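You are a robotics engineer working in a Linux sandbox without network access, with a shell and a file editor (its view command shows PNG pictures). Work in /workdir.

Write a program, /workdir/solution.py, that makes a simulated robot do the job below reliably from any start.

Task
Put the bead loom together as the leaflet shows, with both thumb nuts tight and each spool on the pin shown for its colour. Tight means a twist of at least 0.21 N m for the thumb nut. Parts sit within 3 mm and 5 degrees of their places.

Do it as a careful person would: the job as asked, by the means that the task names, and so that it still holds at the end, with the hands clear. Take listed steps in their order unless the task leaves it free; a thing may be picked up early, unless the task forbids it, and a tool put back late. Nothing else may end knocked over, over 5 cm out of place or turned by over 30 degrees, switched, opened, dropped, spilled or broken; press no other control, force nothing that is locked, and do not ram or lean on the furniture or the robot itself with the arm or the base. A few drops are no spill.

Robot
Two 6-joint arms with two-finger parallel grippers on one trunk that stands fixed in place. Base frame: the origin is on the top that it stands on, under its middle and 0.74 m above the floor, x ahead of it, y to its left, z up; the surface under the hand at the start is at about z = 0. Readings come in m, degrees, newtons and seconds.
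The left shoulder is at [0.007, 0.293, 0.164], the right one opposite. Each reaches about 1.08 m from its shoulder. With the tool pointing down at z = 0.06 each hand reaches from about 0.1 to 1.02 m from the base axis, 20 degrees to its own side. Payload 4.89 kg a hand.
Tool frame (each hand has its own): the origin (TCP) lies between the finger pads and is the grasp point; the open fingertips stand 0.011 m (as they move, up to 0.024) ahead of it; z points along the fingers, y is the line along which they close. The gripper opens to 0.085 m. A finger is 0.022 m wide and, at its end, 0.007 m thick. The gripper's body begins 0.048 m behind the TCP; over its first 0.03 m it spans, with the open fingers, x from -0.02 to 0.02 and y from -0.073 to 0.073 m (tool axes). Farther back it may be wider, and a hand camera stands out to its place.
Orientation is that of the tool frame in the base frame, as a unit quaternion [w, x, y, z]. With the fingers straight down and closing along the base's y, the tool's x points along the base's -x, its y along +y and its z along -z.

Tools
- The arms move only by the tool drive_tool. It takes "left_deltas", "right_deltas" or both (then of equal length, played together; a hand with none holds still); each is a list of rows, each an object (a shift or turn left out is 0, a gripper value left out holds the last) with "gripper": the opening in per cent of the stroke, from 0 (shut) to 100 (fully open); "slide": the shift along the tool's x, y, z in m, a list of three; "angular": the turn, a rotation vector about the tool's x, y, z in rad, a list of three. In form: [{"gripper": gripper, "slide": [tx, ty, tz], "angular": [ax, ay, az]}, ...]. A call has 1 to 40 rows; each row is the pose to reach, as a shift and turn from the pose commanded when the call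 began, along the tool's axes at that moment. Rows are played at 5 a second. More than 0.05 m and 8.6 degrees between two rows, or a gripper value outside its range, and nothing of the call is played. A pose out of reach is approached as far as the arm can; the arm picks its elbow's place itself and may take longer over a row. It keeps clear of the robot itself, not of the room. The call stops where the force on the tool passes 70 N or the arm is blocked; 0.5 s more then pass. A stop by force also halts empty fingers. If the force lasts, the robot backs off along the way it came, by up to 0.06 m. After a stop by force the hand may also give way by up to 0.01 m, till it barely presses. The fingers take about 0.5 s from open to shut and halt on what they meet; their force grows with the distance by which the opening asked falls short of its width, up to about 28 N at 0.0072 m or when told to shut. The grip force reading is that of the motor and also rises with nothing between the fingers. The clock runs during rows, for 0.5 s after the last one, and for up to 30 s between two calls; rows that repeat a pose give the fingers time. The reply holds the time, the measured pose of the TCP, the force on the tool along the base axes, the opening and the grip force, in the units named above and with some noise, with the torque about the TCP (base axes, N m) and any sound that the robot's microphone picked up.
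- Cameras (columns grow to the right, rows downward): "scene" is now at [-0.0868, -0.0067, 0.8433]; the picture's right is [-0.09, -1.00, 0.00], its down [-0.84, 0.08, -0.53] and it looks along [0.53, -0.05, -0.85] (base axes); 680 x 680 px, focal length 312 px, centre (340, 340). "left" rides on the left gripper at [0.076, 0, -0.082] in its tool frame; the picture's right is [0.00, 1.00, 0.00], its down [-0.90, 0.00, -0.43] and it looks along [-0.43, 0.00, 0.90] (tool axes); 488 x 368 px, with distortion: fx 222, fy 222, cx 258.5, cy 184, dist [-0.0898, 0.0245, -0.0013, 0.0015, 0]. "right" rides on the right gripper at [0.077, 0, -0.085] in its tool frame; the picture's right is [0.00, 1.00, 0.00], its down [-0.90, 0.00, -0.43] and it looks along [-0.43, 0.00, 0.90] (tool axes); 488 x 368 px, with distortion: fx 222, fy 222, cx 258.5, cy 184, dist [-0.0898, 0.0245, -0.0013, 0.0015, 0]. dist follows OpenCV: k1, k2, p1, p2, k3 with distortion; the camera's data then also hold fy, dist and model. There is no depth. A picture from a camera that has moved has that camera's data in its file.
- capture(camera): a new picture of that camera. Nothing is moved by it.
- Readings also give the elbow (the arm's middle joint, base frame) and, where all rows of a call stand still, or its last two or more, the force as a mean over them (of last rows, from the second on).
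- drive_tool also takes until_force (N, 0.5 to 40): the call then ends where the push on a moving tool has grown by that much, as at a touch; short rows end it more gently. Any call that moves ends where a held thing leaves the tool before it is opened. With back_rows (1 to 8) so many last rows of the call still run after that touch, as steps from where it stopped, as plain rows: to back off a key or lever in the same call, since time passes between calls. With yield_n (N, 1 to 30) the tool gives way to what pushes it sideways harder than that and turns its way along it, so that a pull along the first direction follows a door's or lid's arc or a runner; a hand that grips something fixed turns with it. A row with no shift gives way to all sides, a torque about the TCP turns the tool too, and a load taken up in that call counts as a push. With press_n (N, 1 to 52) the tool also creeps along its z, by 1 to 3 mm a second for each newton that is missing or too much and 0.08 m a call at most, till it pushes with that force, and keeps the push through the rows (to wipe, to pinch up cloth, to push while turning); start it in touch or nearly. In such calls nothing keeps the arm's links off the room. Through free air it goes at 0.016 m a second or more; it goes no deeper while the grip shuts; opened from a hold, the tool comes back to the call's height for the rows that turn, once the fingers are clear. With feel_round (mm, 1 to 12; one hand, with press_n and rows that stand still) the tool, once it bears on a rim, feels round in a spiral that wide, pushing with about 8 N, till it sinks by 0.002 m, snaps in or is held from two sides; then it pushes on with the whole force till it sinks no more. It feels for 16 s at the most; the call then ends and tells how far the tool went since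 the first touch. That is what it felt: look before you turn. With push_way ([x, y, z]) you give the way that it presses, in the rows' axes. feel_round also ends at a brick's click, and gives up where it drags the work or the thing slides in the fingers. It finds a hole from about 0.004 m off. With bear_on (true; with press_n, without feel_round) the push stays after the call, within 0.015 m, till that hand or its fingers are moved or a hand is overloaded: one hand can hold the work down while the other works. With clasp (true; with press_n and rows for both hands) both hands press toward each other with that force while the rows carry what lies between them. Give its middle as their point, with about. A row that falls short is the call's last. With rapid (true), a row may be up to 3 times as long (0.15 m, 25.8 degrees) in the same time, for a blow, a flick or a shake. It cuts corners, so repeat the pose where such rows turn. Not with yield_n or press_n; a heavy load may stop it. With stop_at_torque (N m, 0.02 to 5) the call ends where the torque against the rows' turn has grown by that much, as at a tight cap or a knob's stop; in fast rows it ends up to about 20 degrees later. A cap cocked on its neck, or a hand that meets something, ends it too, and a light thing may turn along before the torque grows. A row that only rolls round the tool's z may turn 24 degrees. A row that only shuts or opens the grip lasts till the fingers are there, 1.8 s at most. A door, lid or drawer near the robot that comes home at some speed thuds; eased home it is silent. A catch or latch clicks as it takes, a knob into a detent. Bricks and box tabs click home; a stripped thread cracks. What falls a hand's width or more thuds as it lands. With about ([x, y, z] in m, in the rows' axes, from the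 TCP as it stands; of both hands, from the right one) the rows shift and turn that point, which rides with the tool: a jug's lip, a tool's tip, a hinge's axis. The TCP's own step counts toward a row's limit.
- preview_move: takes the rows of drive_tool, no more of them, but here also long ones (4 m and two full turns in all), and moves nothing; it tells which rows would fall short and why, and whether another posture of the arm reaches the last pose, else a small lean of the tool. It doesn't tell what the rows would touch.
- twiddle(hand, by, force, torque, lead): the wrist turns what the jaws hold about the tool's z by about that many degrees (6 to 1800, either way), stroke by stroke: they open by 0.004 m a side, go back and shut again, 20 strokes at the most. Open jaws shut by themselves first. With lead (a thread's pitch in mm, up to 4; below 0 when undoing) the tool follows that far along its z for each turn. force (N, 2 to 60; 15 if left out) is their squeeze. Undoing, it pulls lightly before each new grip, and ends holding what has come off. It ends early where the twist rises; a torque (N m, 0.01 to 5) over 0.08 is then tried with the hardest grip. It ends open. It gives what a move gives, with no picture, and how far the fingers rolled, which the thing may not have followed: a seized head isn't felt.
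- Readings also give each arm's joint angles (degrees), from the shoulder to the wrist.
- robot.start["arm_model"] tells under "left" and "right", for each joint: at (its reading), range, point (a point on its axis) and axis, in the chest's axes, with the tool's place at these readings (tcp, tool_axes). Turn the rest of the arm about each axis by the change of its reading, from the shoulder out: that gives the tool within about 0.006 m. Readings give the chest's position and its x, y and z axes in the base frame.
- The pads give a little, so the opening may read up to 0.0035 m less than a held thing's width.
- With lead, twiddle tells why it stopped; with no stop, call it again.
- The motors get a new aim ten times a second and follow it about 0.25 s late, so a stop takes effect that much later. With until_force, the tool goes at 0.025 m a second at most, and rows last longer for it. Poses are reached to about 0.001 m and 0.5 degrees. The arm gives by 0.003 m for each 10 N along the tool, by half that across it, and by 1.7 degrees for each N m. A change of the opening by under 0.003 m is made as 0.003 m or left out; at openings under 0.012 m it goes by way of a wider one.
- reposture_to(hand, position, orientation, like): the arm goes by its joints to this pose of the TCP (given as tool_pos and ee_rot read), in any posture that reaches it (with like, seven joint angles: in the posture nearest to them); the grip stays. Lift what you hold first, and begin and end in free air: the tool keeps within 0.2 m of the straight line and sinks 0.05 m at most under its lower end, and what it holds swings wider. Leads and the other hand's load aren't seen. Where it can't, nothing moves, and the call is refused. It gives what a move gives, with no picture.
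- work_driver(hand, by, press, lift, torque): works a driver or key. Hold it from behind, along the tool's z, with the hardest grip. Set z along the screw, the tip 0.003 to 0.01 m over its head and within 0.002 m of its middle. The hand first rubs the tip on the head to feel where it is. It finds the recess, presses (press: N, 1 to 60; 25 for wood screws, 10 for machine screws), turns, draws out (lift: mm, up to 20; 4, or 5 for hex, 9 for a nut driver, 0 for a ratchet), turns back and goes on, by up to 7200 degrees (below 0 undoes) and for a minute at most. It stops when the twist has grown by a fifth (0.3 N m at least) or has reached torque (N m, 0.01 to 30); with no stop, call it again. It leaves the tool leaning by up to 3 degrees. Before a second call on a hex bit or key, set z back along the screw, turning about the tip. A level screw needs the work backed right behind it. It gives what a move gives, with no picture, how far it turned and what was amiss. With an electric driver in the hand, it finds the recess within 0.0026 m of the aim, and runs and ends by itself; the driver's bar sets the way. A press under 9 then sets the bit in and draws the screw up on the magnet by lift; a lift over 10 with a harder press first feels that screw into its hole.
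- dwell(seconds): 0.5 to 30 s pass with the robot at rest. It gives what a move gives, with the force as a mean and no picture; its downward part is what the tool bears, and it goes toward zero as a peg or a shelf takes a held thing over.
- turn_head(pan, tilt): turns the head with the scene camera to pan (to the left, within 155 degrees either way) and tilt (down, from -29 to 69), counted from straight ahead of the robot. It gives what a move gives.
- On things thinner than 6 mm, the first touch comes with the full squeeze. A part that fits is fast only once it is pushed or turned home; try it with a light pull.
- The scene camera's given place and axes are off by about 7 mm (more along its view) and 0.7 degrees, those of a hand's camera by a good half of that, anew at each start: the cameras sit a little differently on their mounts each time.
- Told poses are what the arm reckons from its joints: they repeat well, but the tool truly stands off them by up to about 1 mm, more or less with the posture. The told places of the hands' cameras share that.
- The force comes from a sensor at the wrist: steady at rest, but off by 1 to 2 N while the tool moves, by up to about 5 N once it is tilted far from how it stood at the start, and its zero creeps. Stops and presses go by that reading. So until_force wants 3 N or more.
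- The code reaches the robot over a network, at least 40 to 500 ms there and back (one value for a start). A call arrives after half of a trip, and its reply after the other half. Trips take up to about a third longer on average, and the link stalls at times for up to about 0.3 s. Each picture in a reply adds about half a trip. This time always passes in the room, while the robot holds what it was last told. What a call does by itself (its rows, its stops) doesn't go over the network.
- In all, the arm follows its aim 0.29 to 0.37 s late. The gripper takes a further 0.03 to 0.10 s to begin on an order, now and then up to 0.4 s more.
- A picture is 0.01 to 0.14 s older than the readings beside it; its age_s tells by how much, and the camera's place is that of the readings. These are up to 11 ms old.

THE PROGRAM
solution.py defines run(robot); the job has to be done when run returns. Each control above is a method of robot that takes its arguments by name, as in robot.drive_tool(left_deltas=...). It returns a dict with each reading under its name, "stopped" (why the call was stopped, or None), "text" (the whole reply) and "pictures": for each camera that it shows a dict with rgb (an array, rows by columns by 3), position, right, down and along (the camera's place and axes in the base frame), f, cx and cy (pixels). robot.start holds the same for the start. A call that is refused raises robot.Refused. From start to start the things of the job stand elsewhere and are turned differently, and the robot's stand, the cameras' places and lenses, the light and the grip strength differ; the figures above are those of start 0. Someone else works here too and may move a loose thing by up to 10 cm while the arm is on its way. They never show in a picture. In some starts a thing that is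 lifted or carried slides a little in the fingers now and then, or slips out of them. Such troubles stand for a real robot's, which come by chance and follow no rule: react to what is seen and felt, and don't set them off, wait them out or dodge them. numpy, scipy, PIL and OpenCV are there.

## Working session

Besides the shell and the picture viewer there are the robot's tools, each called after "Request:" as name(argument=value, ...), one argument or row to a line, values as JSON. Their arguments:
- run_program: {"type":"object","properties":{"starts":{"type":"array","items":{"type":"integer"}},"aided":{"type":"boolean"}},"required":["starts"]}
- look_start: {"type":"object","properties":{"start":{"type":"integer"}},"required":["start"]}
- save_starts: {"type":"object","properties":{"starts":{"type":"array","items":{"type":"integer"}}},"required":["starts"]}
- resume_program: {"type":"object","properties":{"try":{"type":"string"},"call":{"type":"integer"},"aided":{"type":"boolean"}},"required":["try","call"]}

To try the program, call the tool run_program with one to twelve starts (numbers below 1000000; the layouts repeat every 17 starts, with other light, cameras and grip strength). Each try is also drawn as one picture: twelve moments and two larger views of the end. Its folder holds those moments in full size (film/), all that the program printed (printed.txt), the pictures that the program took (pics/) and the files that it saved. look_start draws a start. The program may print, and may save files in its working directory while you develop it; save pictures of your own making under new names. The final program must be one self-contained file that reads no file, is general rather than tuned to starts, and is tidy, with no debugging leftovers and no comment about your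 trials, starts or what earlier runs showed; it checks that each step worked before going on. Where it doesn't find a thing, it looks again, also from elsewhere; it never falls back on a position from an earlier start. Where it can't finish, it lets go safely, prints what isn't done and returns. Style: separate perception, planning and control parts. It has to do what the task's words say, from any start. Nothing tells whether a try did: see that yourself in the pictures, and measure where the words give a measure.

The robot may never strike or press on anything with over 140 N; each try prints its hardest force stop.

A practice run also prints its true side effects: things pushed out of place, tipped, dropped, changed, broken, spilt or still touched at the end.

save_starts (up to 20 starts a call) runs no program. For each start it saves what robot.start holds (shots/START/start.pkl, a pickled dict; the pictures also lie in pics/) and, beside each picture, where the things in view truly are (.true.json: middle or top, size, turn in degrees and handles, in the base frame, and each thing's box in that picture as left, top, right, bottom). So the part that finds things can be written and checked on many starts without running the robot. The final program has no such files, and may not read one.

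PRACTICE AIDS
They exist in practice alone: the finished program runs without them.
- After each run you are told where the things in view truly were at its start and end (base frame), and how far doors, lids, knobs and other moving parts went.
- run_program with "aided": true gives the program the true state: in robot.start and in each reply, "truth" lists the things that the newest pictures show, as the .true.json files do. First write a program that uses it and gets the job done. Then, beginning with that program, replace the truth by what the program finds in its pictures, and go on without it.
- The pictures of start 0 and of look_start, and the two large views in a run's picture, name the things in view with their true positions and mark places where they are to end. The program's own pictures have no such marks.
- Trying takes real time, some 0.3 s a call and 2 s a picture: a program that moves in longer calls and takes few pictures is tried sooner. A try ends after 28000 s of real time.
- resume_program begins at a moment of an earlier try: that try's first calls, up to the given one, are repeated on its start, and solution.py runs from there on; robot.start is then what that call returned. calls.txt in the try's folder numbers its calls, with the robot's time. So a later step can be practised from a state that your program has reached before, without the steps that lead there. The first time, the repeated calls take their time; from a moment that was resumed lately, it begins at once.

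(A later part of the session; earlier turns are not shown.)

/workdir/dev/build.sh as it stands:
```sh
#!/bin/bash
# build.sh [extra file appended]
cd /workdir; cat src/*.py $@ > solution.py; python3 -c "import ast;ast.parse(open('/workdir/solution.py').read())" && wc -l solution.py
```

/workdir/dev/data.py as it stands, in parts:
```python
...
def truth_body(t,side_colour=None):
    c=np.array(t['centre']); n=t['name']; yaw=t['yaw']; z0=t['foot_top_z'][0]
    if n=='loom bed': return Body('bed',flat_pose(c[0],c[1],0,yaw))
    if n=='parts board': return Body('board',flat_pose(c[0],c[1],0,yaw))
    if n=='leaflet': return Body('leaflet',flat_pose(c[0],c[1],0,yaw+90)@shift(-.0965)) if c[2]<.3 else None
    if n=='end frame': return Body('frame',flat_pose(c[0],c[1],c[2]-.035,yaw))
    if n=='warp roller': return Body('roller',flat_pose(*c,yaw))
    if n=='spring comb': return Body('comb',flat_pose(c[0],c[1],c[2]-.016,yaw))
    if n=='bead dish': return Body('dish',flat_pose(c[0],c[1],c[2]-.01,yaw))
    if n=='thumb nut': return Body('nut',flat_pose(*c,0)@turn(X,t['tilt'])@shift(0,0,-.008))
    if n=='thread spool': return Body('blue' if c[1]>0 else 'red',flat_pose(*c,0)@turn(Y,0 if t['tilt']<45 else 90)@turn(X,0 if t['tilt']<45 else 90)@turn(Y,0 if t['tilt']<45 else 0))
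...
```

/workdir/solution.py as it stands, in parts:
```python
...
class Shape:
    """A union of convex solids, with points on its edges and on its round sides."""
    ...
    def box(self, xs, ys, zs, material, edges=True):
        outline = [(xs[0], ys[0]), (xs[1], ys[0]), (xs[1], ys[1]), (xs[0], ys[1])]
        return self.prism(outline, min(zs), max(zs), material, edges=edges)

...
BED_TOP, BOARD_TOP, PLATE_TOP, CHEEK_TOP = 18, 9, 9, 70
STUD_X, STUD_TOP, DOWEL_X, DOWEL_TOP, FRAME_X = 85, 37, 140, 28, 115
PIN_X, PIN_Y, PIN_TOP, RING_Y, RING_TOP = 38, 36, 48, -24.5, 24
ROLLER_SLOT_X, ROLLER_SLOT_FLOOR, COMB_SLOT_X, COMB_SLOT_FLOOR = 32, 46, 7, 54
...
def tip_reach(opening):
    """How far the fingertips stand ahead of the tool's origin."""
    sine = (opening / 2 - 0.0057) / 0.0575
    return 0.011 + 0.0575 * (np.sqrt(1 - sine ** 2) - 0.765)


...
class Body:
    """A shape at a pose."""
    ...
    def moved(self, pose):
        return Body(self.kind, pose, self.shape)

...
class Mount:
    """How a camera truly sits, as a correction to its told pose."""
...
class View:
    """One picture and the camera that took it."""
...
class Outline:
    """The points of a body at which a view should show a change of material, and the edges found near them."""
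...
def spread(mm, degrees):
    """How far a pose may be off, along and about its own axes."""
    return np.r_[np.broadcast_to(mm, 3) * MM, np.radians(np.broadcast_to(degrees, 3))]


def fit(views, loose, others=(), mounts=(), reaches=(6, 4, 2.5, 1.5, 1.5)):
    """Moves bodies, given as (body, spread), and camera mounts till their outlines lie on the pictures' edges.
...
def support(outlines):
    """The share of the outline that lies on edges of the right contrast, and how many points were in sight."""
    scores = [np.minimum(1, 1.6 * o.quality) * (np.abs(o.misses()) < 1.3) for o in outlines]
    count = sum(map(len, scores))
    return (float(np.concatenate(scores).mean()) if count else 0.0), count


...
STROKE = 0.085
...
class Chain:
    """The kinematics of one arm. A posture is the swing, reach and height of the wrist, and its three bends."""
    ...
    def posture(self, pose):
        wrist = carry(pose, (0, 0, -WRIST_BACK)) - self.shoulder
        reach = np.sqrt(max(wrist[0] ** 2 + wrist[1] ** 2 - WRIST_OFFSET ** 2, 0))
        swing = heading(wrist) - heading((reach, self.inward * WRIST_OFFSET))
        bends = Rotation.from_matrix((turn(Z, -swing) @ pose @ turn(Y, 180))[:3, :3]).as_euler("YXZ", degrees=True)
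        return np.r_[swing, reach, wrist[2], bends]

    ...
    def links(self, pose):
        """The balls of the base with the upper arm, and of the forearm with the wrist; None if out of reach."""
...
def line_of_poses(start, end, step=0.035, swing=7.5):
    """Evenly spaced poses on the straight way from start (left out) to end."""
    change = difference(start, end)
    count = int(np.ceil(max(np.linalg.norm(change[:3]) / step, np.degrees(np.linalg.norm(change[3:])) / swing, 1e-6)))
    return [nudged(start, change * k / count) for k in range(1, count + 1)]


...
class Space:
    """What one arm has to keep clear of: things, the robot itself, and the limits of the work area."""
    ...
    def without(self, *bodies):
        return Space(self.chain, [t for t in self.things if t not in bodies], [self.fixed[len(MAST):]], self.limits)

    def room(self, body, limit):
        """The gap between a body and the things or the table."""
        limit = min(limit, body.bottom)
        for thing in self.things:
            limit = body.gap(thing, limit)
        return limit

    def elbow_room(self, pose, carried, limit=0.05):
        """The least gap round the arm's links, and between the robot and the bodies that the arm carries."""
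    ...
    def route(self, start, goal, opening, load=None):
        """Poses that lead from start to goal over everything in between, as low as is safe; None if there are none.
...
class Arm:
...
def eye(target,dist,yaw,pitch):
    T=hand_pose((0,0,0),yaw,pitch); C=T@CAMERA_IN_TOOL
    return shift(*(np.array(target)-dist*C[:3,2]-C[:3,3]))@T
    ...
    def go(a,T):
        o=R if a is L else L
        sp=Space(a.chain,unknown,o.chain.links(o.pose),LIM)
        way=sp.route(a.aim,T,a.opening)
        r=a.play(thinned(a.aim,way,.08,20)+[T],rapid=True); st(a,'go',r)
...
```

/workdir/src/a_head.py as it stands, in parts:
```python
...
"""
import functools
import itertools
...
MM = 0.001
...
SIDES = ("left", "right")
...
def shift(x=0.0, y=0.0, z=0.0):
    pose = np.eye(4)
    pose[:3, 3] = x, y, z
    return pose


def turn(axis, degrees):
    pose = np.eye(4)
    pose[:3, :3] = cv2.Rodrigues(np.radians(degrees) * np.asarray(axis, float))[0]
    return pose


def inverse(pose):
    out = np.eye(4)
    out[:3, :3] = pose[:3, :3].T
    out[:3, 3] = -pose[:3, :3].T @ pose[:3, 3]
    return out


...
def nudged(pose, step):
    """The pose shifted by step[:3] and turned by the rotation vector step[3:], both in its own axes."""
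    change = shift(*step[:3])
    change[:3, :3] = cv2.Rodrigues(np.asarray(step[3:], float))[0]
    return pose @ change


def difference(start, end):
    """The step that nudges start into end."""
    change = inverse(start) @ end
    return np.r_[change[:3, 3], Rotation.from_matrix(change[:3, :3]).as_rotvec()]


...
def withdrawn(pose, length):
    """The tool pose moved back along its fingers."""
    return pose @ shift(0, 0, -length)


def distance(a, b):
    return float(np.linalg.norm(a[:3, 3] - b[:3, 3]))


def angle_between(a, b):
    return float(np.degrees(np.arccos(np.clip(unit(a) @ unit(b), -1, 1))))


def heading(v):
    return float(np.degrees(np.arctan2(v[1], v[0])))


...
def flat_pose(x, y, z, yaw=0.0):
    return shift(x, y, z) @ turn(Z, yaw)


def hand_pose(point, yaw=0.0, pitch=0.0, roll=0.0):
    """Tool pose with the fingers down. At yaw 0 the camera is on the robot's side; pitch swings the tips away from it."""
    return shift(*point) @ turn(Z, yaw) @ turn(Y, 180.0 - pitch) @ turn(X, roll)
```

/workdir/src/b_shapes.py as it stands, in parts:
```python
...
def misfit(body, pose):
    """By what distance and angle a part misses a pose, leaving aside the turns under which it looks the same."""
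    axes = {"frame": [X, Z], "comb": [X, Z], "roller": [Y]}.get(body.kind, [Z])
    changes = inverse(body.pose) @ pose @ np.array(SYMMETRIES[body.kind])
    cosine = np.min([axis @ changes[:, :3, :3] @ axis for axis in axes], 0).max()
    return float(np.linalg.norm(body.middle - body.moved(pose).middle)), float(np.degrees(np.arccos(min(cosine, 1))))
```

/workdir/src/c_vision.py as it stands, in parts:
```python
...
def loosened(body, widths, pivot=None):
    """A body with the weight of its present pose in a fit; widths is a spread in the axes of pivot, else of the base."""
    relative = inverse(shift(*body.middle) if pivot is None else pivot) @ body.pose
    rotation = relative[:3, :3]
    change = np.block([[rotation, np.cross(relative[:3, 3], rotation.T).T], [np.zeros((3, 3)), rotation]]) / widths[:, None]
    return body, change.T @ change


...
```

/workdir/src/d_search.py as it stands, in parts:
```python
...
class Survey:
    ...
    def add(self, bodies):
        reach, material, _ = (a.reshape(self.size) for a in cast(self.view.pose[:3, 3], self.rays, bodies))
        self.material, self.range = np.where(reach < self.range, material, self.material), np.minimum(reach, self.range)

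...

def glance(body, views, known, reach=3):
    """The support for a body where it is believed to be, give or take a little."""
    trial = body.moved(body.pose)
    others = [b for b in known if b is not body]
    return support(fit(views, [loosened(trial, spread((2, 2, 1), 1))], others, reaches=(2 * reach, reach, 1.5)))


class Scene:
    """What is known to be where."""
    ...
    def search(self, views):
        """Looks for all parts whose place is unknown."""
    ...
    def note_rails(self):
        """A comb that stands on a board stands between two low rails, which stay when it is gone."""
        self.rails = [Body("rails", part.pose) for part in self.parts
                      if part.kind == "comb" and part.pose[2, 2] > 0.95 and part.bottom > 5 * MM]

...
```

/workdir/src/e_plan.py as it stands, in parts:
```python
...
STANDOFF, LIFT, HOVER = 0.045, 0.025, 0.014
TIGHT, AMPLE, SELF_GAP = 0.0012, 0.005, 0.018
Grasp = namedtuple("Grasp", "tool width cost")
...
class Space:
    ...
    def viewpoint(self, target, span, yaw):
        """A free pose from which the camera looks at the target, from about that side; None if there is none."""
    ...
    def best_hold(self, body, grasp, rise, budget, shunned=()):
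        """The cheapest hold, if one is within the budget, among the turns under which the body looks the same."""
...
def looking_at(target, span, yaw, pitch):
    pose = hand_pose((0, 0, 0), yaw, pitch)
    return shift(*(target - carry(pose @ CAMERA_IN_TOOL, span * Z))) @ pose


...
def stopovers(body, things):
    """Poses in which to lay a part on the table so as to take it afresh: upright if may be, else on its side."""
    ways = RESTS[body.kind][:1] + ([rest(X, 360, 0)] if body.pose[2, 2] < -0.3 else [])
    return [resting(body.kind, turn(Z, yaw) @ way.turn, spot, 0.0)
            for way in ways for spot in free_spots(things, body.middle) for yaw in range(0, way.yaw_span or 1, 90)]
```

```bash
cd /workdir; cat > src/f_control.py <<'EOF'


# ======================================================================================================
# Control: the robot and its arms
# ======================================================================================================

class Mishap(Exception):
    """Something did not go as planned; the step can be tried afresh after a look at the given place."""

    def __init__(self, what, place=None):
        super().__init__(what)
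        self.place = place


class Link:
    """The robot and its latest readings."""

    def __init__(self, robot):
        self.robot, self.readings = robot, dict(robot.start)

    def call(self, name, **arguments):
        try:
            reply = getattr(self.robot, name)(**arguments)
        except self.robot.Refused as refusal:
            raise Mishap(f"the robot refused a call: {refusal}") from refusal
        if name not in ("capture", "preview_move"):
            self.readings.update(reply)
        return reply


def thinned(start, poses, step, swing):
    """As few of the poses as keep the steps between them within a length and an angle."""
    kept, last = [], start
    for pose, following in zip(poses, poses[1:] + [None]):
        if following is None or len(line_of_poses(last, following, step, swing)) > 1:
            kept, last = kept + line_of_poses(last, pose, step, swing), pose
    return kept


def mismatch(a, b):
    """The distance between two poses, with a radian counted as 0.1 m."""
    return float(np.linalg.norm(difference(a, b) * (1, 1, 1, 0.1, 0.1, 0.1)))


class Arm:
    """One arm with its gripper and camera. Its load is the part that it holds, with its pose in the tool frame."""

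    def __init__(self, link, side):
        self.link, self.side, self.mount = link, side, Mount()
        shoulder = np.add(link.readings["chest position"], link.readings["arm_model"][side]["point"][0])
        self.chain, self.aim, self.load, self.grip_width = Chain(shoulder), self.pose, None, 0.0
        self.outward = -self.chain.inward
        self.park = hand_pose((0.36, 0.38 * self.outward, 0.28))

    def reading(self, name):
        return self.link.readings[f"{self.side}_{name}"]

    @property
    def pose(self):
        pose = shift(*self.reading("tool_pos"))
        pose[:3, :3] = Rotation.from_quat(np.roll(self.reading("ee_rot"), -1)).as_matrix()
        return pose

    @property
    def opening(self):
        return self.reading("opening")

    @property
    def hand(self):
        return hand_at(self.pose, self.opening)

    @property
    def shoulder(self):
        swing = self.chain.posture(self.pose)[0]
        return Body("shoulder", flat_pose(*self.chain.shoulder[:2], 0, swing + 90 + 90 * self.outward))

    @property
    def held(self):
        return self.load.moved(self.pose @ self.load.pose)

    @property
    def holding(self):
        return self.load is not None and abs(self.opening - self.grip_width) < min(0.005, 0.7 * self.grip_width)

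    def rows(self, poses, opening=None):
        gripper = {} if opening is None else {"gripper": float(np.clip(100 * opening / STROKE, 0, 100))}
        steps = [difference(self.aim, pose) for pose in poses]
        return {f"{self.side}_deltas": [{"slide": step[:3].tolist(), "angular": step[3:].tolist(), **gripper} for step in steps]}

    def play(self, poses, opening=None, **options):
        """Drives through the poses and keeps track of the commanded one. Returns why it was stopped, if it was."""
        for first in range(0, len(poses), 40):
            way = poses[first:first + 40]
            stopped = self.link.call("drive_tool", **self.rows(way, opening), **options)["stopped"]
            aim, reached = way[-1], self.pose
            if stopped:
                fine = [p for a, b in zip([self.aim] + way, way) for p in [a] + line_of_poses(a, b, 0.2 * MM, 0.2)]
                aim = min(fine, key=lambda pose: mismatch(pose, reached))
            if "press_n" in options:
                aim = aim @ shift(0, 0, difference(aim, reached)[2])
            astray = mismatch(aim, reached) > 5 * MM
            self.aim = reached if astray else aim
            if stopped or astray:
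                return stopped or "fell short"
        return None

    def move(self, poses, opening=None, **options):
        """Drives through poses in free air."""
        stopped = self.play(poses, opening, **options)
        if stopped:
            raise Mishap(f"the {self.side} arm was stopped: {stopped}", self.pose[:3, 3])

    def slide(self, pose, opening=None, step=0.03):
        self.move(line_of_poses(self.aim, pose, step) + [pose], opening)

    def follow(self, legs, opening=None):
        """Drives along a route, halting at its corners; briskly where the hand is empty."""
        pace = (0.035, 7.5) if self.load else (0.06, 18)
        poses = [self.aim]
        for leg in legs:
            if mismatch(poses[-1], leg[-1]) > 0.1 * MM:
                poses += thinned(poses[-1], leg, *pace) + [leg[-1]]
        self.move(poses[1:] + [poses[-1]], opening, rapid=not self.load)

    def allowing_for_sag(self, pose):
        """What to command so as to reach the pose, if the arm goes on missing its aim as it does now."""
        return pose @ inverse(self.pose) @ self.aim

    def home_in(self, pose, opening=None):
        """Reaches a nearby pose as exactly as the readings tell."""
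        for _ in range(3):
            self.slide(self.allowing_for_sag(pose), opening, 0.01)
            if mismatch(self.pose, pose) < 0.35 * MM:
                break

    def feel_to(self, pose, force, step):
        """Goes straight to a pose, unless it meets that force on the way. Returns by how much it fell short."""
        self.play(line_of_poses(self.aim, self.allowing_for_sag(pose), step), until_force=force)
        return distance(self.pose, pose)

    def grip(self, opening):
        self.link.call("drive_tool", **{f"{self.side}_deltas": [{"gripper": float(np.clip(100 * opening / STROKE, 0, 100))}]})

    def reaches(self, poses):
        """Whether the robot itself finds the way through the poses open."""
        reply = self.link.call("preview_move", **self.rows(thinned(self.aim, poses, 0.08, 30)[:40]))
        return not any("fall short" in key for key in reply)

    def look(self, blockers):
        picture = self.link.call("capture", camera=self.side)["pictures"][self.side]
        return View(picture, self.mount, [self.hand, *blockers])
EOF
cat > src/g_job.py <<'EOF'


# ======================================================================================================
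# Control: looking, taking, setting down and screwing
# ======================================================================================================

# Where an arm looks at first: the target, counted outward on its own side, the distance and the hand's yaw.
STATIONS = (((0.28, 0.05), 0.35, 0), ((0.29, 0.33), 0.30, 75), ((0.31, 0.31), 0.26, 10), ((0.26, 0.10), 0.30, -85),
            ((0.26, 0.31), 0.29, -145))
UNSEEN = [Body("leaflet", shift(0.36, y, 0)) for y in (-0.1, 0.1)] + [
    Body("clutter", np.eye(4), Shape(50).box((0, 600), (-600, 600), (0, 80), "table"))]
PROBES = [(0.0, 0.0)] * 2 + [(radius * np.cos(angle), radius * np.sin(angle)) for radius in (0.8 * MM, 1.6 * MM)
                             for angle in np.radians((90, 270, 0, 180, 45, 225, 135, 315))]
NUT_HEIGHT, NUT_SEATED, TIGHT_TORQUE = 0.016, (BED_TOP + PLATE_TOP) * MM, 0.33


class Worker:
    """The two arms at work in the scene, one at a time while the other is parked."""

    def __init__(self, robot):
        self.link = Link(robot)
        self.arms = [Arm(self.link, side) for side in SIDES]
        self.scene, self.shunned = None, []

    def other(self, arm):
        return self.arms[arm is self.arms[0]]

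    def nearest_arms(self, place):
        return sorted(self.arms, key=lambda arm: -arm.outward * place[1])

    def space(self, arm, parked=True):
        other = self.other(arm)
        pose = other.park if parked else other.pose
        things, low, high = UNSEEN, (-0.15, -0.58, -1), (0.56, 0.58, 0.66)
        if self.scene:
            things, (left, right) = self.scene.visible + self.scene.rails, (board.pose[1, 3] for board in self.scene.boards)
            low, high = (-0.15, min(right - 0.3, -0.58), -1), (0.58, max(left + 0.28, 0.58), 0.66)
        return Space(arm.chain, things + [hand_at(pose, STROKE)], other.chain.links(pose) or [], np.array([low, high]))

    def travel(self, arm, goal, opening=None, beyond=()):
        """Brings the hand to the goal, provided that the robot can get there and on through the poses beyond."""
        other = self.other(arm)
        if goal is not arm.park and mismatch(other.pose, other.park) > 0.01:
            self.travel(other, other.park)
        space = self.space(arm, parked=False)
        legs = space.route(arm.aim, goal, max(arm.opening, opening or 0), arm.load)
        if legs is None or not arm.reaches([*legs[0], *legs[1], *legs[2], *beyond]):
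            raise Mishap(f"the {arm.side} arm finds no way")
        arm.follow(legs, opening)

    def look(self, arm):
        return arm.look([a.shoulder for a in self.arms] + [self.other(arm).hand])

    def look_from(self, arm, poses):
        views = []
        for pose in poses:
            with contextlib.suppress(Mishap):
                self.travel(arm, pose, STROKE)
                views.append(self.look(arm))
        return views

    def survey(self, sidestep=0.0):
        """Pictures of the leaflet and of the whole work area."""
        views = []
        for arm in self.arms:
            poses = [looking_at(np.array([x + sidestep / 2, (y + sidestep) * arm.outward, 0]), span, yaw * arm.outward, -8)
                     for (x, y), span, yaw in STATIONS]
            if arm.side == "left":
                poses.insert(0, looking_at(np.array([0.5, sidestep, 0.08]), 0.33, 0, 20))
            views += self.look_from(arm, poses)
        return views

    def look_round(self, arm, place):
        """Pictures of a place from three sides."""
        target, space = np.array([place[0], place[1], 0.02]), self.space(arm)
        poses = [pose for pose in (space.viewpoint(target, 0.26, yaw) for yaw in (-110, 0, 110)) if pose is not None]
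        spins_wanted = [arm.chain.posture(pose)[5] for pose in poses]
        order = np.argsort(spins_wanted)
        return self.look_from(arm, [poses[i] for i in (order if arm.chain.posture(arm.aim)[5] < 0 else order[::-1])])

    def take(self, arm, part, transfer):
        """Goes to a part, makes sure of its place, grips and lifts it."""
        grasp, hold = transfer.grasp, transfer.take
        part.pose = hold.body.pose
        self.shunned.append(hold.tool)
        self.travel(arm, withdrawn(hold.tool, STANDOFF), hold.opening, beyond=[hold.tool, raised(hold.tool, LIFT)])
        share, count = settle(part, [self.look(arm)], self.scene.visible, reaches=(10, 6, 3, 1.5))
        if share < 0.45 or count < 30:
            part.pose = hold.body.pose
            raise Mishap(f"the {part.kind} is not where it was", part.middle)
        hold = self.space(arm).without(part).hold(part, grasp, LIFT)
        if hold is None:
            raise Mishap(f"there is no room to grip the {part.kind} that way")
        arm.slide(arm.allowing_for_sag(withdrawn(hold.tool, STANDOFF - 0.008)), hold.opening)
        if arm.feel_to(hold.tool, 5, 4 * MM) > 3 * MM:
            arm.slide(withdrawn(hold.tool, STANDOFF))
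            raise Mishap(f"the fingers met something on the way to the {part.kind}", part.middle)
        arm.grip(0)
        self.scene.parts.remove(part)
        in_hand = inverse(nudged(grasp.tool, difference(hold.tool, arm.pose) * (1, 0, 1, 0, 1, 0)))
        arm.load, arm.grip_width = part.moved(in_hand), grasp.width
        if not arm.holding:
            self.let_go(arm, hold.opening)
            raise Mishap(f"the grip missed the {part.kind}", part.middle)
        arm.slide(raised(arm.aim, LIFT), step=0.01)
        self.shunned.pop()

    def let_go(self, arm, opening):
        """Opens the fingers and draws them back; the part is taken to stay where it is."""
        part, arm.load = arm.held, None
        self.scene.parts.append(part)
        arm.grip(opening)
        arm.slide(withdrawn(arm.aim, STANDOFF), step=0.015)
        return part

    def sight(self, arm, host=None):
        """Finds, in one picture, how the part lies in the fingers and where the thing is that it goes onto."""
        view, held = self.look(arm), arm.held
        if not arm.holding:
            raise Mishap(f"the {held.kind} slipped out", held.middle)
        if host:
            share, count = support(fit([view], [loosened(host, spread((2, 2, 0.6), (0.15, 0.15, 1)))], self.scene.visible + [held]))
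            if share < 0.4 and count > 60:
                raise Mishap(f"the {host.kind} is not where it was", host.middle)
        if not locate_held(held, view, arm.pose, self.scene.visible):
            raise Mishap(f"the {held.kind} lies oddly in the fingers", held.middle)
        arm.load.pose = inverse(arm.pose) @ held.pose

    def put(self, arm, hold, depth, host=None):
        """Sets the load down as planned, feeling for its way in over the last depth, and lets go."""
        place = (inverse(host.pose) if host else np.eye(4)) @ hold.body.pose

        def goal():
            return (host.pose if host else np.eye(4)) @ place @ inverse(arm.load.pose)

        self.travel(arm, raised(goal(), depth + HOVER))
        self.sight(arm, host)
        for number, probe in enumerate(PROBES):
            if self.space(arm).room(hand_at(goal(), arm.opening), TIGHT) <= 0:
                raise Mishap(f"the {arm.load.kind} has slid too far in the fingers")
            arm.home_in(raised(goal(), depth + 0.003))
            if number % 6 < 2:
                self.sight(arm, host)
            aside = shift(*(host.pose if host else np.eye(4))[:3, :2] @ probe)
            arm.home_in(aside @ raised(goal(), depth + 0.002))
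            arm.feel_to(aside @ raised(goal(), -0.002), 4, 1.2 * MM)
            if not arm.holding:
                raise Mishap(f"the {arm.load.kind} slipped out", arm.held.middle)
            if arm.pose[2, 3] - goal()[2, 3] < (0.002 if host else 0.01):
                return self.let_go(arm, hold.opening)
            arm.slide(raised(arm.aim, goal()[2, 3] + depth + 0.004 - arm.pose[2, 3]), step=0.005)
        raise Mishap(f"the {arm.load.kind} does not go in", host and host.middle)

    def lay_aside(self, arm):
        """Sets the load down on the bare table."""
        held, space = arm.held, self.space(arm)
        grasp = Grasp(inverse(arm.load.pose), arm.grip_width, 0)
        for pose in stopovers(held, self.scene.visible):
            hold = space.best_hold(held.moved(pose), grasp, HOVER, 25)
            if hold:
                return self.put(arm, hold, 0.0)
        raise Mishap(f"there is no place to lay the {held.kind} down")

    def spin_down(self, arm, nut):
        """Runs a nut down its stud with the shut fingertips on its top, a whole turn of the wrist at a time."""
        space, height = self.space(arm).without(nut), nut.pose[2, 3]
        above = np.r_[nut.pose[:2, 3], NUT_HEIGHT + tip_reach(0)]
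        swing = arm.chain.posture(hand_pose(above))[0]
        sweep = [hand_pose(above, swing + spin) for spin in np.linspace(165, -165, 16)]
        free = [space.room(hand, TIGHT) >= TIGHT and space.elbow_room(hand.pose, [hand], SELF_GAP) >= SELF_GAP
                for hand in (hand_at(raised(pose, NUT_SEATED), 0) for pose in sweep)]
        runs = [[pose for pose, _ in run] for ok, run in itertools.groupby(zip(sweep, free), lambda entry: entry[1]) if ok]
        sweep = max(runs, key=len, default=[])
        if len(sweep) < 4:
            return
        self.travel(arm, raised(sweep[0], height + 0.06), 0)
        arm.slide(raised(sweep[0], height + 0.004))
        heights = []
        for _ in range(150 // len(sweep)):
            arm.feel_to(raised(sweep[0], height - 0.003), 3, 1.0 * MM)
            level = arm.aim[2, 3] - above[2]
            arm.play([raised(pose, level) for pose in sweep[:1] + sweep], press_n=5)
            height = arm.pose[2, 3] - above[2]
            heights.append(height)
            arm.slide(raised(sweep[-1], height + 0.003))
            if len(heights) > 1 and heights[-2] - height < 0.02 * MM * len(sweep):
                break
            arm.move([raised(pose, height + 0.003) for pose in sweep[::-1]])
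        nut.pose[2, 3] = height
        arm.slide(raised(arm.aim, 0.06))

    def tighten(self, arm, nut):
        """Turns a nut in short strokes, with the fingers in line with the bed, till it stands the torque twice running."""
        point = np.r_[nut.pose[:2, 3], nut.pose[2, 3] + 0.006 + tip_reach(0.028)]
        middle = min((hand_pose(point, heading(self.scene.bed.pose[:3, 1]) + half) for half in (0, 180)),
                     key=lambda pose: abs(arm.chain.posture(pose)[5]))
        self.travel(arm, withdrawn(middle, 0.06), 0.036)
        arm.home_in(withdrawn(middle, 0.012))
        if arm.feel_to(middle, 5, 3 * MM) > 3 * MM:
            arm.slide(withdrawn(middle, 0.06))
            raise Mishap("the fingers met something on the way to a nut", nut.middle)
        stops = 0
        for _ in range(90):
            arm.slide(raised(middle, nut.pose[2, 3] + 0.006 + tip_reach(0.028) - point[2]) @ turn(Z, -16))
            arm.grip(0)
            if abs(arm.opening - 0.0276) > 0.003:
                break
            stopped = arm.play([arm.aim @ turn(Z, max(angle, 0)) for angle in range(-4, 33)], press_n=12, stop_at_torque=TIGHT_TORQUE)
            arm.grip(0.036)
            stops = stops + 1 if stopped and "torque" in stopped else 0
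            if stops == 2:
                break
            nut.pose[2, 3] = max(NUT_SEATED, nut.pose[2, 3] - 0.08 * MM)
        arm.slide(middle)
        arm.slide(withdrawn(middle, 0.06))
        if stops < 2:
            raise Mishap("a nut does not come tight", nut.middle)
        nut.pose[2, 3] = NUT_SEATED


# ======================================================================================================
# The job
# ======================================================================================================

class Seat:
    """The place of one part on the part in another seat, and the depth by which it goes in, all given in millimetres."""

    def __init__(self, name, kind, host=None, place=(0, 0, 0), yaw=0, depth=0):
        self.name, self.kind, self.host, self.depth = name, kind, host, depth * MM
        self.place, self.part, self.done = flat_pose(*np.multiply(place, MM), yaw), None, False

    @property
    def pose(self):
        return self.host.part.pose @ self.place

    def holds(self, part):
        gap, angle = misfit(part, raised(self.pose, min(part.pose[2, 3] - self.pose[2, 3], 0) * (self.kind == "nut")))
        return gap < 0.003 and angle < 5


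def leaflet_steps(bed, spool_order):
    """The seats, grouped by the leaflet's steps."""
    base = Seat("bed", "bed")
    base.part = bed
    ends = ((-1, "left"), (1, "right"))
    frames = [Seat(f"{name} end frame", "frame", base, (end * FRAME_X, 0, BED_TOP), 90 - 90 * end, STUD_TOP - BED_TOP)
              for end, name in ends]
    nuts = [Seat(f"{name} thumb nut", "nut", base, (end * STUD_X, 0, STUD_TOP - 3), depth=3) for end, name in ends]
    rollers = [Seat(f"{name} roller", "roller", frame, (ROLLER_SLOT_X, 0, ROLLER_SLOT_FLOOR + 4), depth=CHEEK_TOP - ROLLER_SLOT_FLOOR)
               for frame, (_, name) in zip(frames, ends)]
    combs = [Seat(f"{name} comb", "comb", frame, (COMB_SLOT_X, 0, COMB_SLOT_FLOOR), depth=CHEEK_TOP - COMB_SLOT_FLOOR)
             for frame, (_, name) in zip(frames, ends)]
    spools = [Seat(f"{colour} spool", colour, base, (end * PIN_X, PIN_Y, BED_TOP + 18), depth=PIN_TOP - BED_TOP)
              for colour, (end, _) in zip(spool_order, ends)]
    return [frames, nuts, rollers, combs, spools, [Seat("bead dish", "dish", base, (0, RING_Y, BED_TOP), depth=RING_TOP - BED_TOP)]]


class Job(Worker):
    """Works through the leaflet's steps, and looks afresh after whatever goes wrong."""

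    def __init__(self, robot):
        super().__init__(robot)
        self.steps, self.active = [], self.arms[1]

    @property
    def seats(self):
        return [seat for step in self.steps for seat in step]

    def loose_parts(self, kind):
        return [part for part in self.scene.parts if part.kind == kind and all(seat.part is not part for seat in self.seats)]

    def get_bearings(self):
        for arm in self.arms:
            x, _, z = arm.aim[:3, 3]
            arm.slide(shift(min(0.39 - x, 0), 0, max(0.29 - z, 0)) @ arm.aim, STROKE, 0.045)
        views = []
        for sidestep in (0.0, 0.04, -0.04):
            views += self.survey(sidestep)
            scene = Scene(views, [arm.mount for arm in self.arms])
            if scene.sure and scene.spool_order:
                scene.search(views)
                scene.note_rails()
                self.scene, self.steps = scene, leaflet_steps(scene.bed, scene.spool_order)
                return
        raise Mishap("the bed or the leaflet cannot be made out")

    def revise(self, views):
        """Brings the scene and the seats up to date."""
        self.scene.revise(views, [seat.part for seat in self.seats])
        for seat in self.seats:
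            if seat.part and not (seat.host.part and seat.part in self.scene.parts and seat.holds(seat.part)):
                seat.part, seat.done = None, False
            if seat.part is None and seat.host.part:
                seat.part = next((part for part in self.loose_parts(seat.kind) if seat.holds(part)), None)

    def part_for(self, seat):
        """Of two loose parts of a kind, the one on the seat's side."""
        for sidestep in (0.0, 0.05, -0.05):
            if not self.loose_parts(seat.kind):
                self.revise(self.survey(sidestep))
        if not self.loose_parts(seat.kind):
            raise Mishap(f"no part for the {seat.name} is to be seen")
        side = np.sign(seat.pose[1, 3] - self.scene.bed.pose[1, 3])
        return max(self.loose_parts(seat.kind), key=lambda part: side * part.middle[1])

    def fetch(self, seat):
        """Brings a part into its seat; or, where no grasp suits both places, to a place from which one will."""
        part = self.part_for(seat)
        goals = itertools.chain([(seat.pose, seat.depth, seat.host.part)],
                                ((pose, 0.0, None) for pose in stopovers(part, self.scene.visible)))
        for (pose, depth, host), arm in ((goal, arm) for goal in goals for arm in self.nearest_arms(part.middle)):
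            transfer = plan_transfer(self.space(arm), part, pose, depth + HOVER, self.shunned)
            if transfer:
                self.active = arm
                self.take(arm, part, transfer)
                part = self.put(arm, transfer.put, depth, host)
                share, _ = settle(part, [self.look(arm)], self.scene.visible, reaches=(5, 3, 2, 1.5))
                if share < 0.4 or (host and not seat.holds(part)):
                    raise Mishap(f"the {part.kind} did not stay as it was set down", part.middle)
                seat.part = part if host else None
                return
        raise Mishap(f"the {part.kind} cannot be gripped where it lies", part.middle)

    def fill(self, seat):
        if seat.part is None:
            self.fetch(seat)
        if seat.part and seat.kind == "nut":
            seat.part.pose[:2, 3] = seat.pose[:2, 3]
            self.spin_down(self.active, seat.part)
            self.tighten(self.active, seat.part)
        seat.done = seat.part is not None

    def empty_hand(self, arm):
        """Gets rid of the load after a mishap: on the table if it is still held."""
        for _ in range(2):
            if arm.holding:
                with contextlib.suppress(Mishap):
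                    self.lay_aside(arm)
        if arm.holding:
            arm.feel_to(raised(arm.pose, -arm.held.bottom - 0.005), 4, 3 * MM)
            self.let_go(arm, arm.opening + 0.01)
        arm.load = None

    def recover(self, mishap):
        with contextlib.suppress(Mishap):
            self.empty_hand(self.active)
        if mishap.place is not None:
            self.revise(self.look_round(self.active, mishap.place))

    def inspect(self):
        self.revise(self.look_round(self.active, self.scene.bed.middle))

    def assemble(self):
        inspected = False
        for _ in range(60):
            open_seats = next(filter(None, ([seat for seat in step if not seat.done] for step in self.steps)), None)
            try:
                if open_seats:
                    inspected = False
                    self.fill(max(open_seats, key=lambda seat: self.active.outward * self.first_place(seat)[1]))
                elif inspected:
                    return
                else:
                    self.inspect()
                    inspected = True
            except Mishap as mishap:
                self.recover(mishap)

    def first_place(self, seat):
        """Where the work on a seat begins."""
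        parts = self.loose_parts(seat.kind)
        return parts[0].middle if len(parts) == 1 and seat.kind in ("red", "blue") else seat.pose[:3, 3]

    def stand_clear(self):
        for arm in self.arms:
            with contextlib.suppress(Mishap):
                self.empty_hand(arm)
                if mismatch(arm.pose, arm.park) > 0.01:
                    self.travel(arm, arm.park, STROKE)


def run(robot):
    job = Job(robot)
    try:
        job.get_bearings()
        job.assemble()
    except Mishap as mishap:
        print(f"Giving up: {mishap}")
    job.stand_clear()
    undone = [seat.name for seat in job.seats if not seat.done] if job.steps else ["the whole loom"]
    print("Not done: " + ", ".join(undone) if undone else "The loom is put together.")
EOF
python3 - <<'EOF'
p='/workdir/src/a_head.py'; s=open(p).read()
s=s.replace("import functools","import contextlib\nimport functools"); open(p,'w').write(s)
p='/workdir/src/d_search.py'; s=open(p).read()
s=s.replace('''def glance(''','''def locate_held(body, view, tool, known):
    """Fits a part that the pads hold flat: it may have slid along them or turned between them. Returns whether it fits."""
    pads, slid = tool @ shift(0, 0, 0.012), body.moved(body.pose)
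    snug, count = support(fit([view], [loosened(body, spread((1.5, 0.4, 1.5), (0.4, 1.5, 0.4)), pads)], known))
    fit([view], [loosened(slid, spread((6, 0.4, 6), (0.4, 12, 0.4)), pads)], known, reaches=(20, 14, 9, 6))
    loose, _ = support(fit([view], [loosened(slid, spread((3, 0.4, 3), (0.4, 5, 0.4)), pads)], known))
    if loose > snug + 0.06:
        body.pose = slid.pose
    return max(snug, loose) > 0.35 or count < 30


def glance(''')
open(p,'w').write(s)
EOF
cat > dev/trace.py <<'EOF'


# ---------------------------------------------------------------- dev trace (never in the final file)
import pickle, time, traceback
np.set_printoptions(precision=2, suppress=True, linewidth=250)
_LOG = open('trace.txt', 'w'); _S = dict(job=None, n=0, looks=[], truth=None, depth=0)
def _p(*a):
    j = _S['job']
    print('%3d %5.0f' % (_S['n'], j.link.readings['clock'] if j else 0), *a, file=_LOG, flush=True)
def _show(T): return "(%.1f,%.1f,%.1f y%.1f t%.1f)" % (*(T[:3, 3] * 1000), heading(T[:3, 0]), min(angle_between(T[:3, 2], Z), angle_between(T[:3, 2], -Z)))
def _d(a, b):
    d = difference(a, b); return '[%.2f %.2f %.2f|%.1f %.1f %.1f]' % (*(d[:3] * 1000), *np.degrees(d[3:]))
_call = Link.call
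def _c(self, name, **k):
    _S['n'] += 1
    r = _call(self, name, **k)
    if name == 'capture': _S['truth'] = r.get('truth'); _S['pic'] = r['pictures'][k['camera']]
    if name == 'preview_move' and any('fall short' in x for x in r): _p('   PREVIEW', r['text'][:300].replace('\n', ' '))
    if name == 'drive_tool':
        snd = [l for l in r['text'].split('\n') if 'sound' in l or 'heard' in l]
        if snd: _p('   SOUND', snd)
    return r
Link.call = _c
_play = Arm.play
def _pl(self, poses, opening=None, **o):
    r = _play(self, poses, opening, **o); e = (self.pose[:3, 3] - self.aim[:3, 3]) * 1000
    _p('      play', self.side[0], len(poses), {k: v for k, v in o.items() if v}, _show(self.pose), 'e', e, 'F', np.array(self.reading('contact_force')), 'Tz %.2f' % self.reading('torque')[2], 'op %.1f' % (self.opening * 1000), r[:110] if r else '')
    return r
Arm.play = _pl
_grip = Arm.grip
def _g(self, op):
    _grip(self, op); _p('      grip %.0f -> %.1f' % (op * 1000, self.opening * 1000), 'F', np.array(self.reading('contact_force')), self.reading('grasp_force'))
Arm.grip = _g
_look = Worker.look
def _l(self, arm):
    v = _look(self, arm); v.n = _S['n']
    _S['looks'].append(dict(n=v.n, side=arm.side, pic={k: x for k, x in _S['pic'].items() if k != 'rgb'}, tool=arm.pose, opening=arm.opening, mount=arm.mount.correction.copy(),
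        blockers=[(b.kind, b.pose.copy()) for b in v.blockers[1:]], scene=[(b.kind, b.pose.copy()) for b in self.scene.visible] if self.scene else None,
        load=arm.load and (arm.load.kind, arm.load.pose.copy()), truth=_S['truth'], caller=traceback.extract_stack()[-2].name))
    pickle.dump(_S['looks'], open('looks.pkl', 'wb'))
    return v
Worker.look = _l
_NAMES = dict(frame='end frame', nut='thumb nut', roller='warp roller', comb='spring comb', red='thread spool', blue='thread spool', dish='bead dish', bed='loom bed')
def _tr(b):
    ts = [t for t in _S['truth'] or [] if t['name'] == _NAMES.get(b.kind)]
    if not ts: return ''
    t = min(ts, key=lambda t: np.linalg.norm(t['centre'] - b.middle)); return 'TRUE-est %s yaw %s tilt %s' % (np.round((t['centre'] - b.middle) * 1000, 1), t['yaw'], t['tilt'])
_settle = settle
def settle(body, views, known, **k):
    b = body.pose.copy(); r = _settle(body, views, known, **k)
    if len(views) == 1: _p('   settle', body.kind, '%.2f %d' % r, _d(b, body.pose), _show(body.pose), _tr(body))
    return r
_glance = glance
def glance(body, views, known, **k):
    r = _glance(body, views, known, **k)
    if r[0] < .6 and r[1] > 30: _p('   glance', body.kind, '%.2f %d' % r, _show(body.pose))
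    return r
_find = find_part
def find_part(kind, surveys, known):
    b = _find(kind, surveys, known); _p('   find', kind, b and _show(b.pose), b and support([(o.search(2), o)[1] for o in (Outline(s.view, b, known) for s in surveys)])); return b
_sight = Worker.sight
def _s(self, arm, host=None):
    h, l = host and host.pose.copy(), arm.load.pose.copy()
    try: _sight(self, arm, host)
    finally:
        v = View(_S['pic'], arm.mount, [arm.hand]); held = arm.held; K = self.scene.visible + [held]; out = []
        for b in [held] + ([host] if host else []):
            o = Outline(v, b, K); o.search(1.5); out.append('%.2f/%d' % support([o]))
        _p('   sight', held.kind, out, 'load', _d(l, arm.load.pose), 'host', host and _d(h, host.pose), _tr(held))
Worker.sight = _s
_plan = plan_transfer
def plan_transfer(space, part, pose, rise, shunned):
    t = time.time(); r = _plan(space, part, pose, rise, shunned)
    _p('  plan', part.kind, _show(part.pose), '->', _show(pose), r and 'cost %.1f g%.1f take %s put %s op %.0f/%.0f' % (r.cost, r.grasp.cost, _show(r.take.tool), _show(r.put.tool), r.take.opening * 1000, r.put.opening * 1000), '%.1fs' % (time.time() - t)); return r
_mi = Mishap.__init__
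def _m(self, what, place=None): _mi(self, what, place); _p('MISHAP', what[:200])
Mishap.__init__ = _m
def _wrap(cls, name):
    f = getattr(cls, name)
    def g(self, *a, **k):
        _p('##', name, *[x.name for x in a if isinstance(x, Seat)]); return f(self, *a, **k)
    setattr(cls, name, g)
for _n in ('fill', 'recover', 'inspect', 'spin_down', 'tighten', 'lay_aside', 'survey', 'stand_clear'): _wrap(Job, _n)
_ji = Job.__init__
def _j(self, robot): _ji(self, robot); _S['job'] = self
Job.__init__ = _j
_run = run
def run(robot):
    try: _run(robot)
    except BaseException: _p('CRASH', traceback.format_exc()); raise
    finally: _p('END')
EOF
sed -i 's/for _ in range(60):/for _ in range(ATTEMPTS):/; s/^NUT_HEIGHT, NUT_SEATED/ATTEMPTS = 22\nNUT_HEIGHT, NUT_SEATED/' src/g_job.py
dev/build.sh dev/trace.py; python3 -m pyflakes solution.py 2>&1 | head
```

```text
1862 solution.py
python3.13: No module named pyflakes
```

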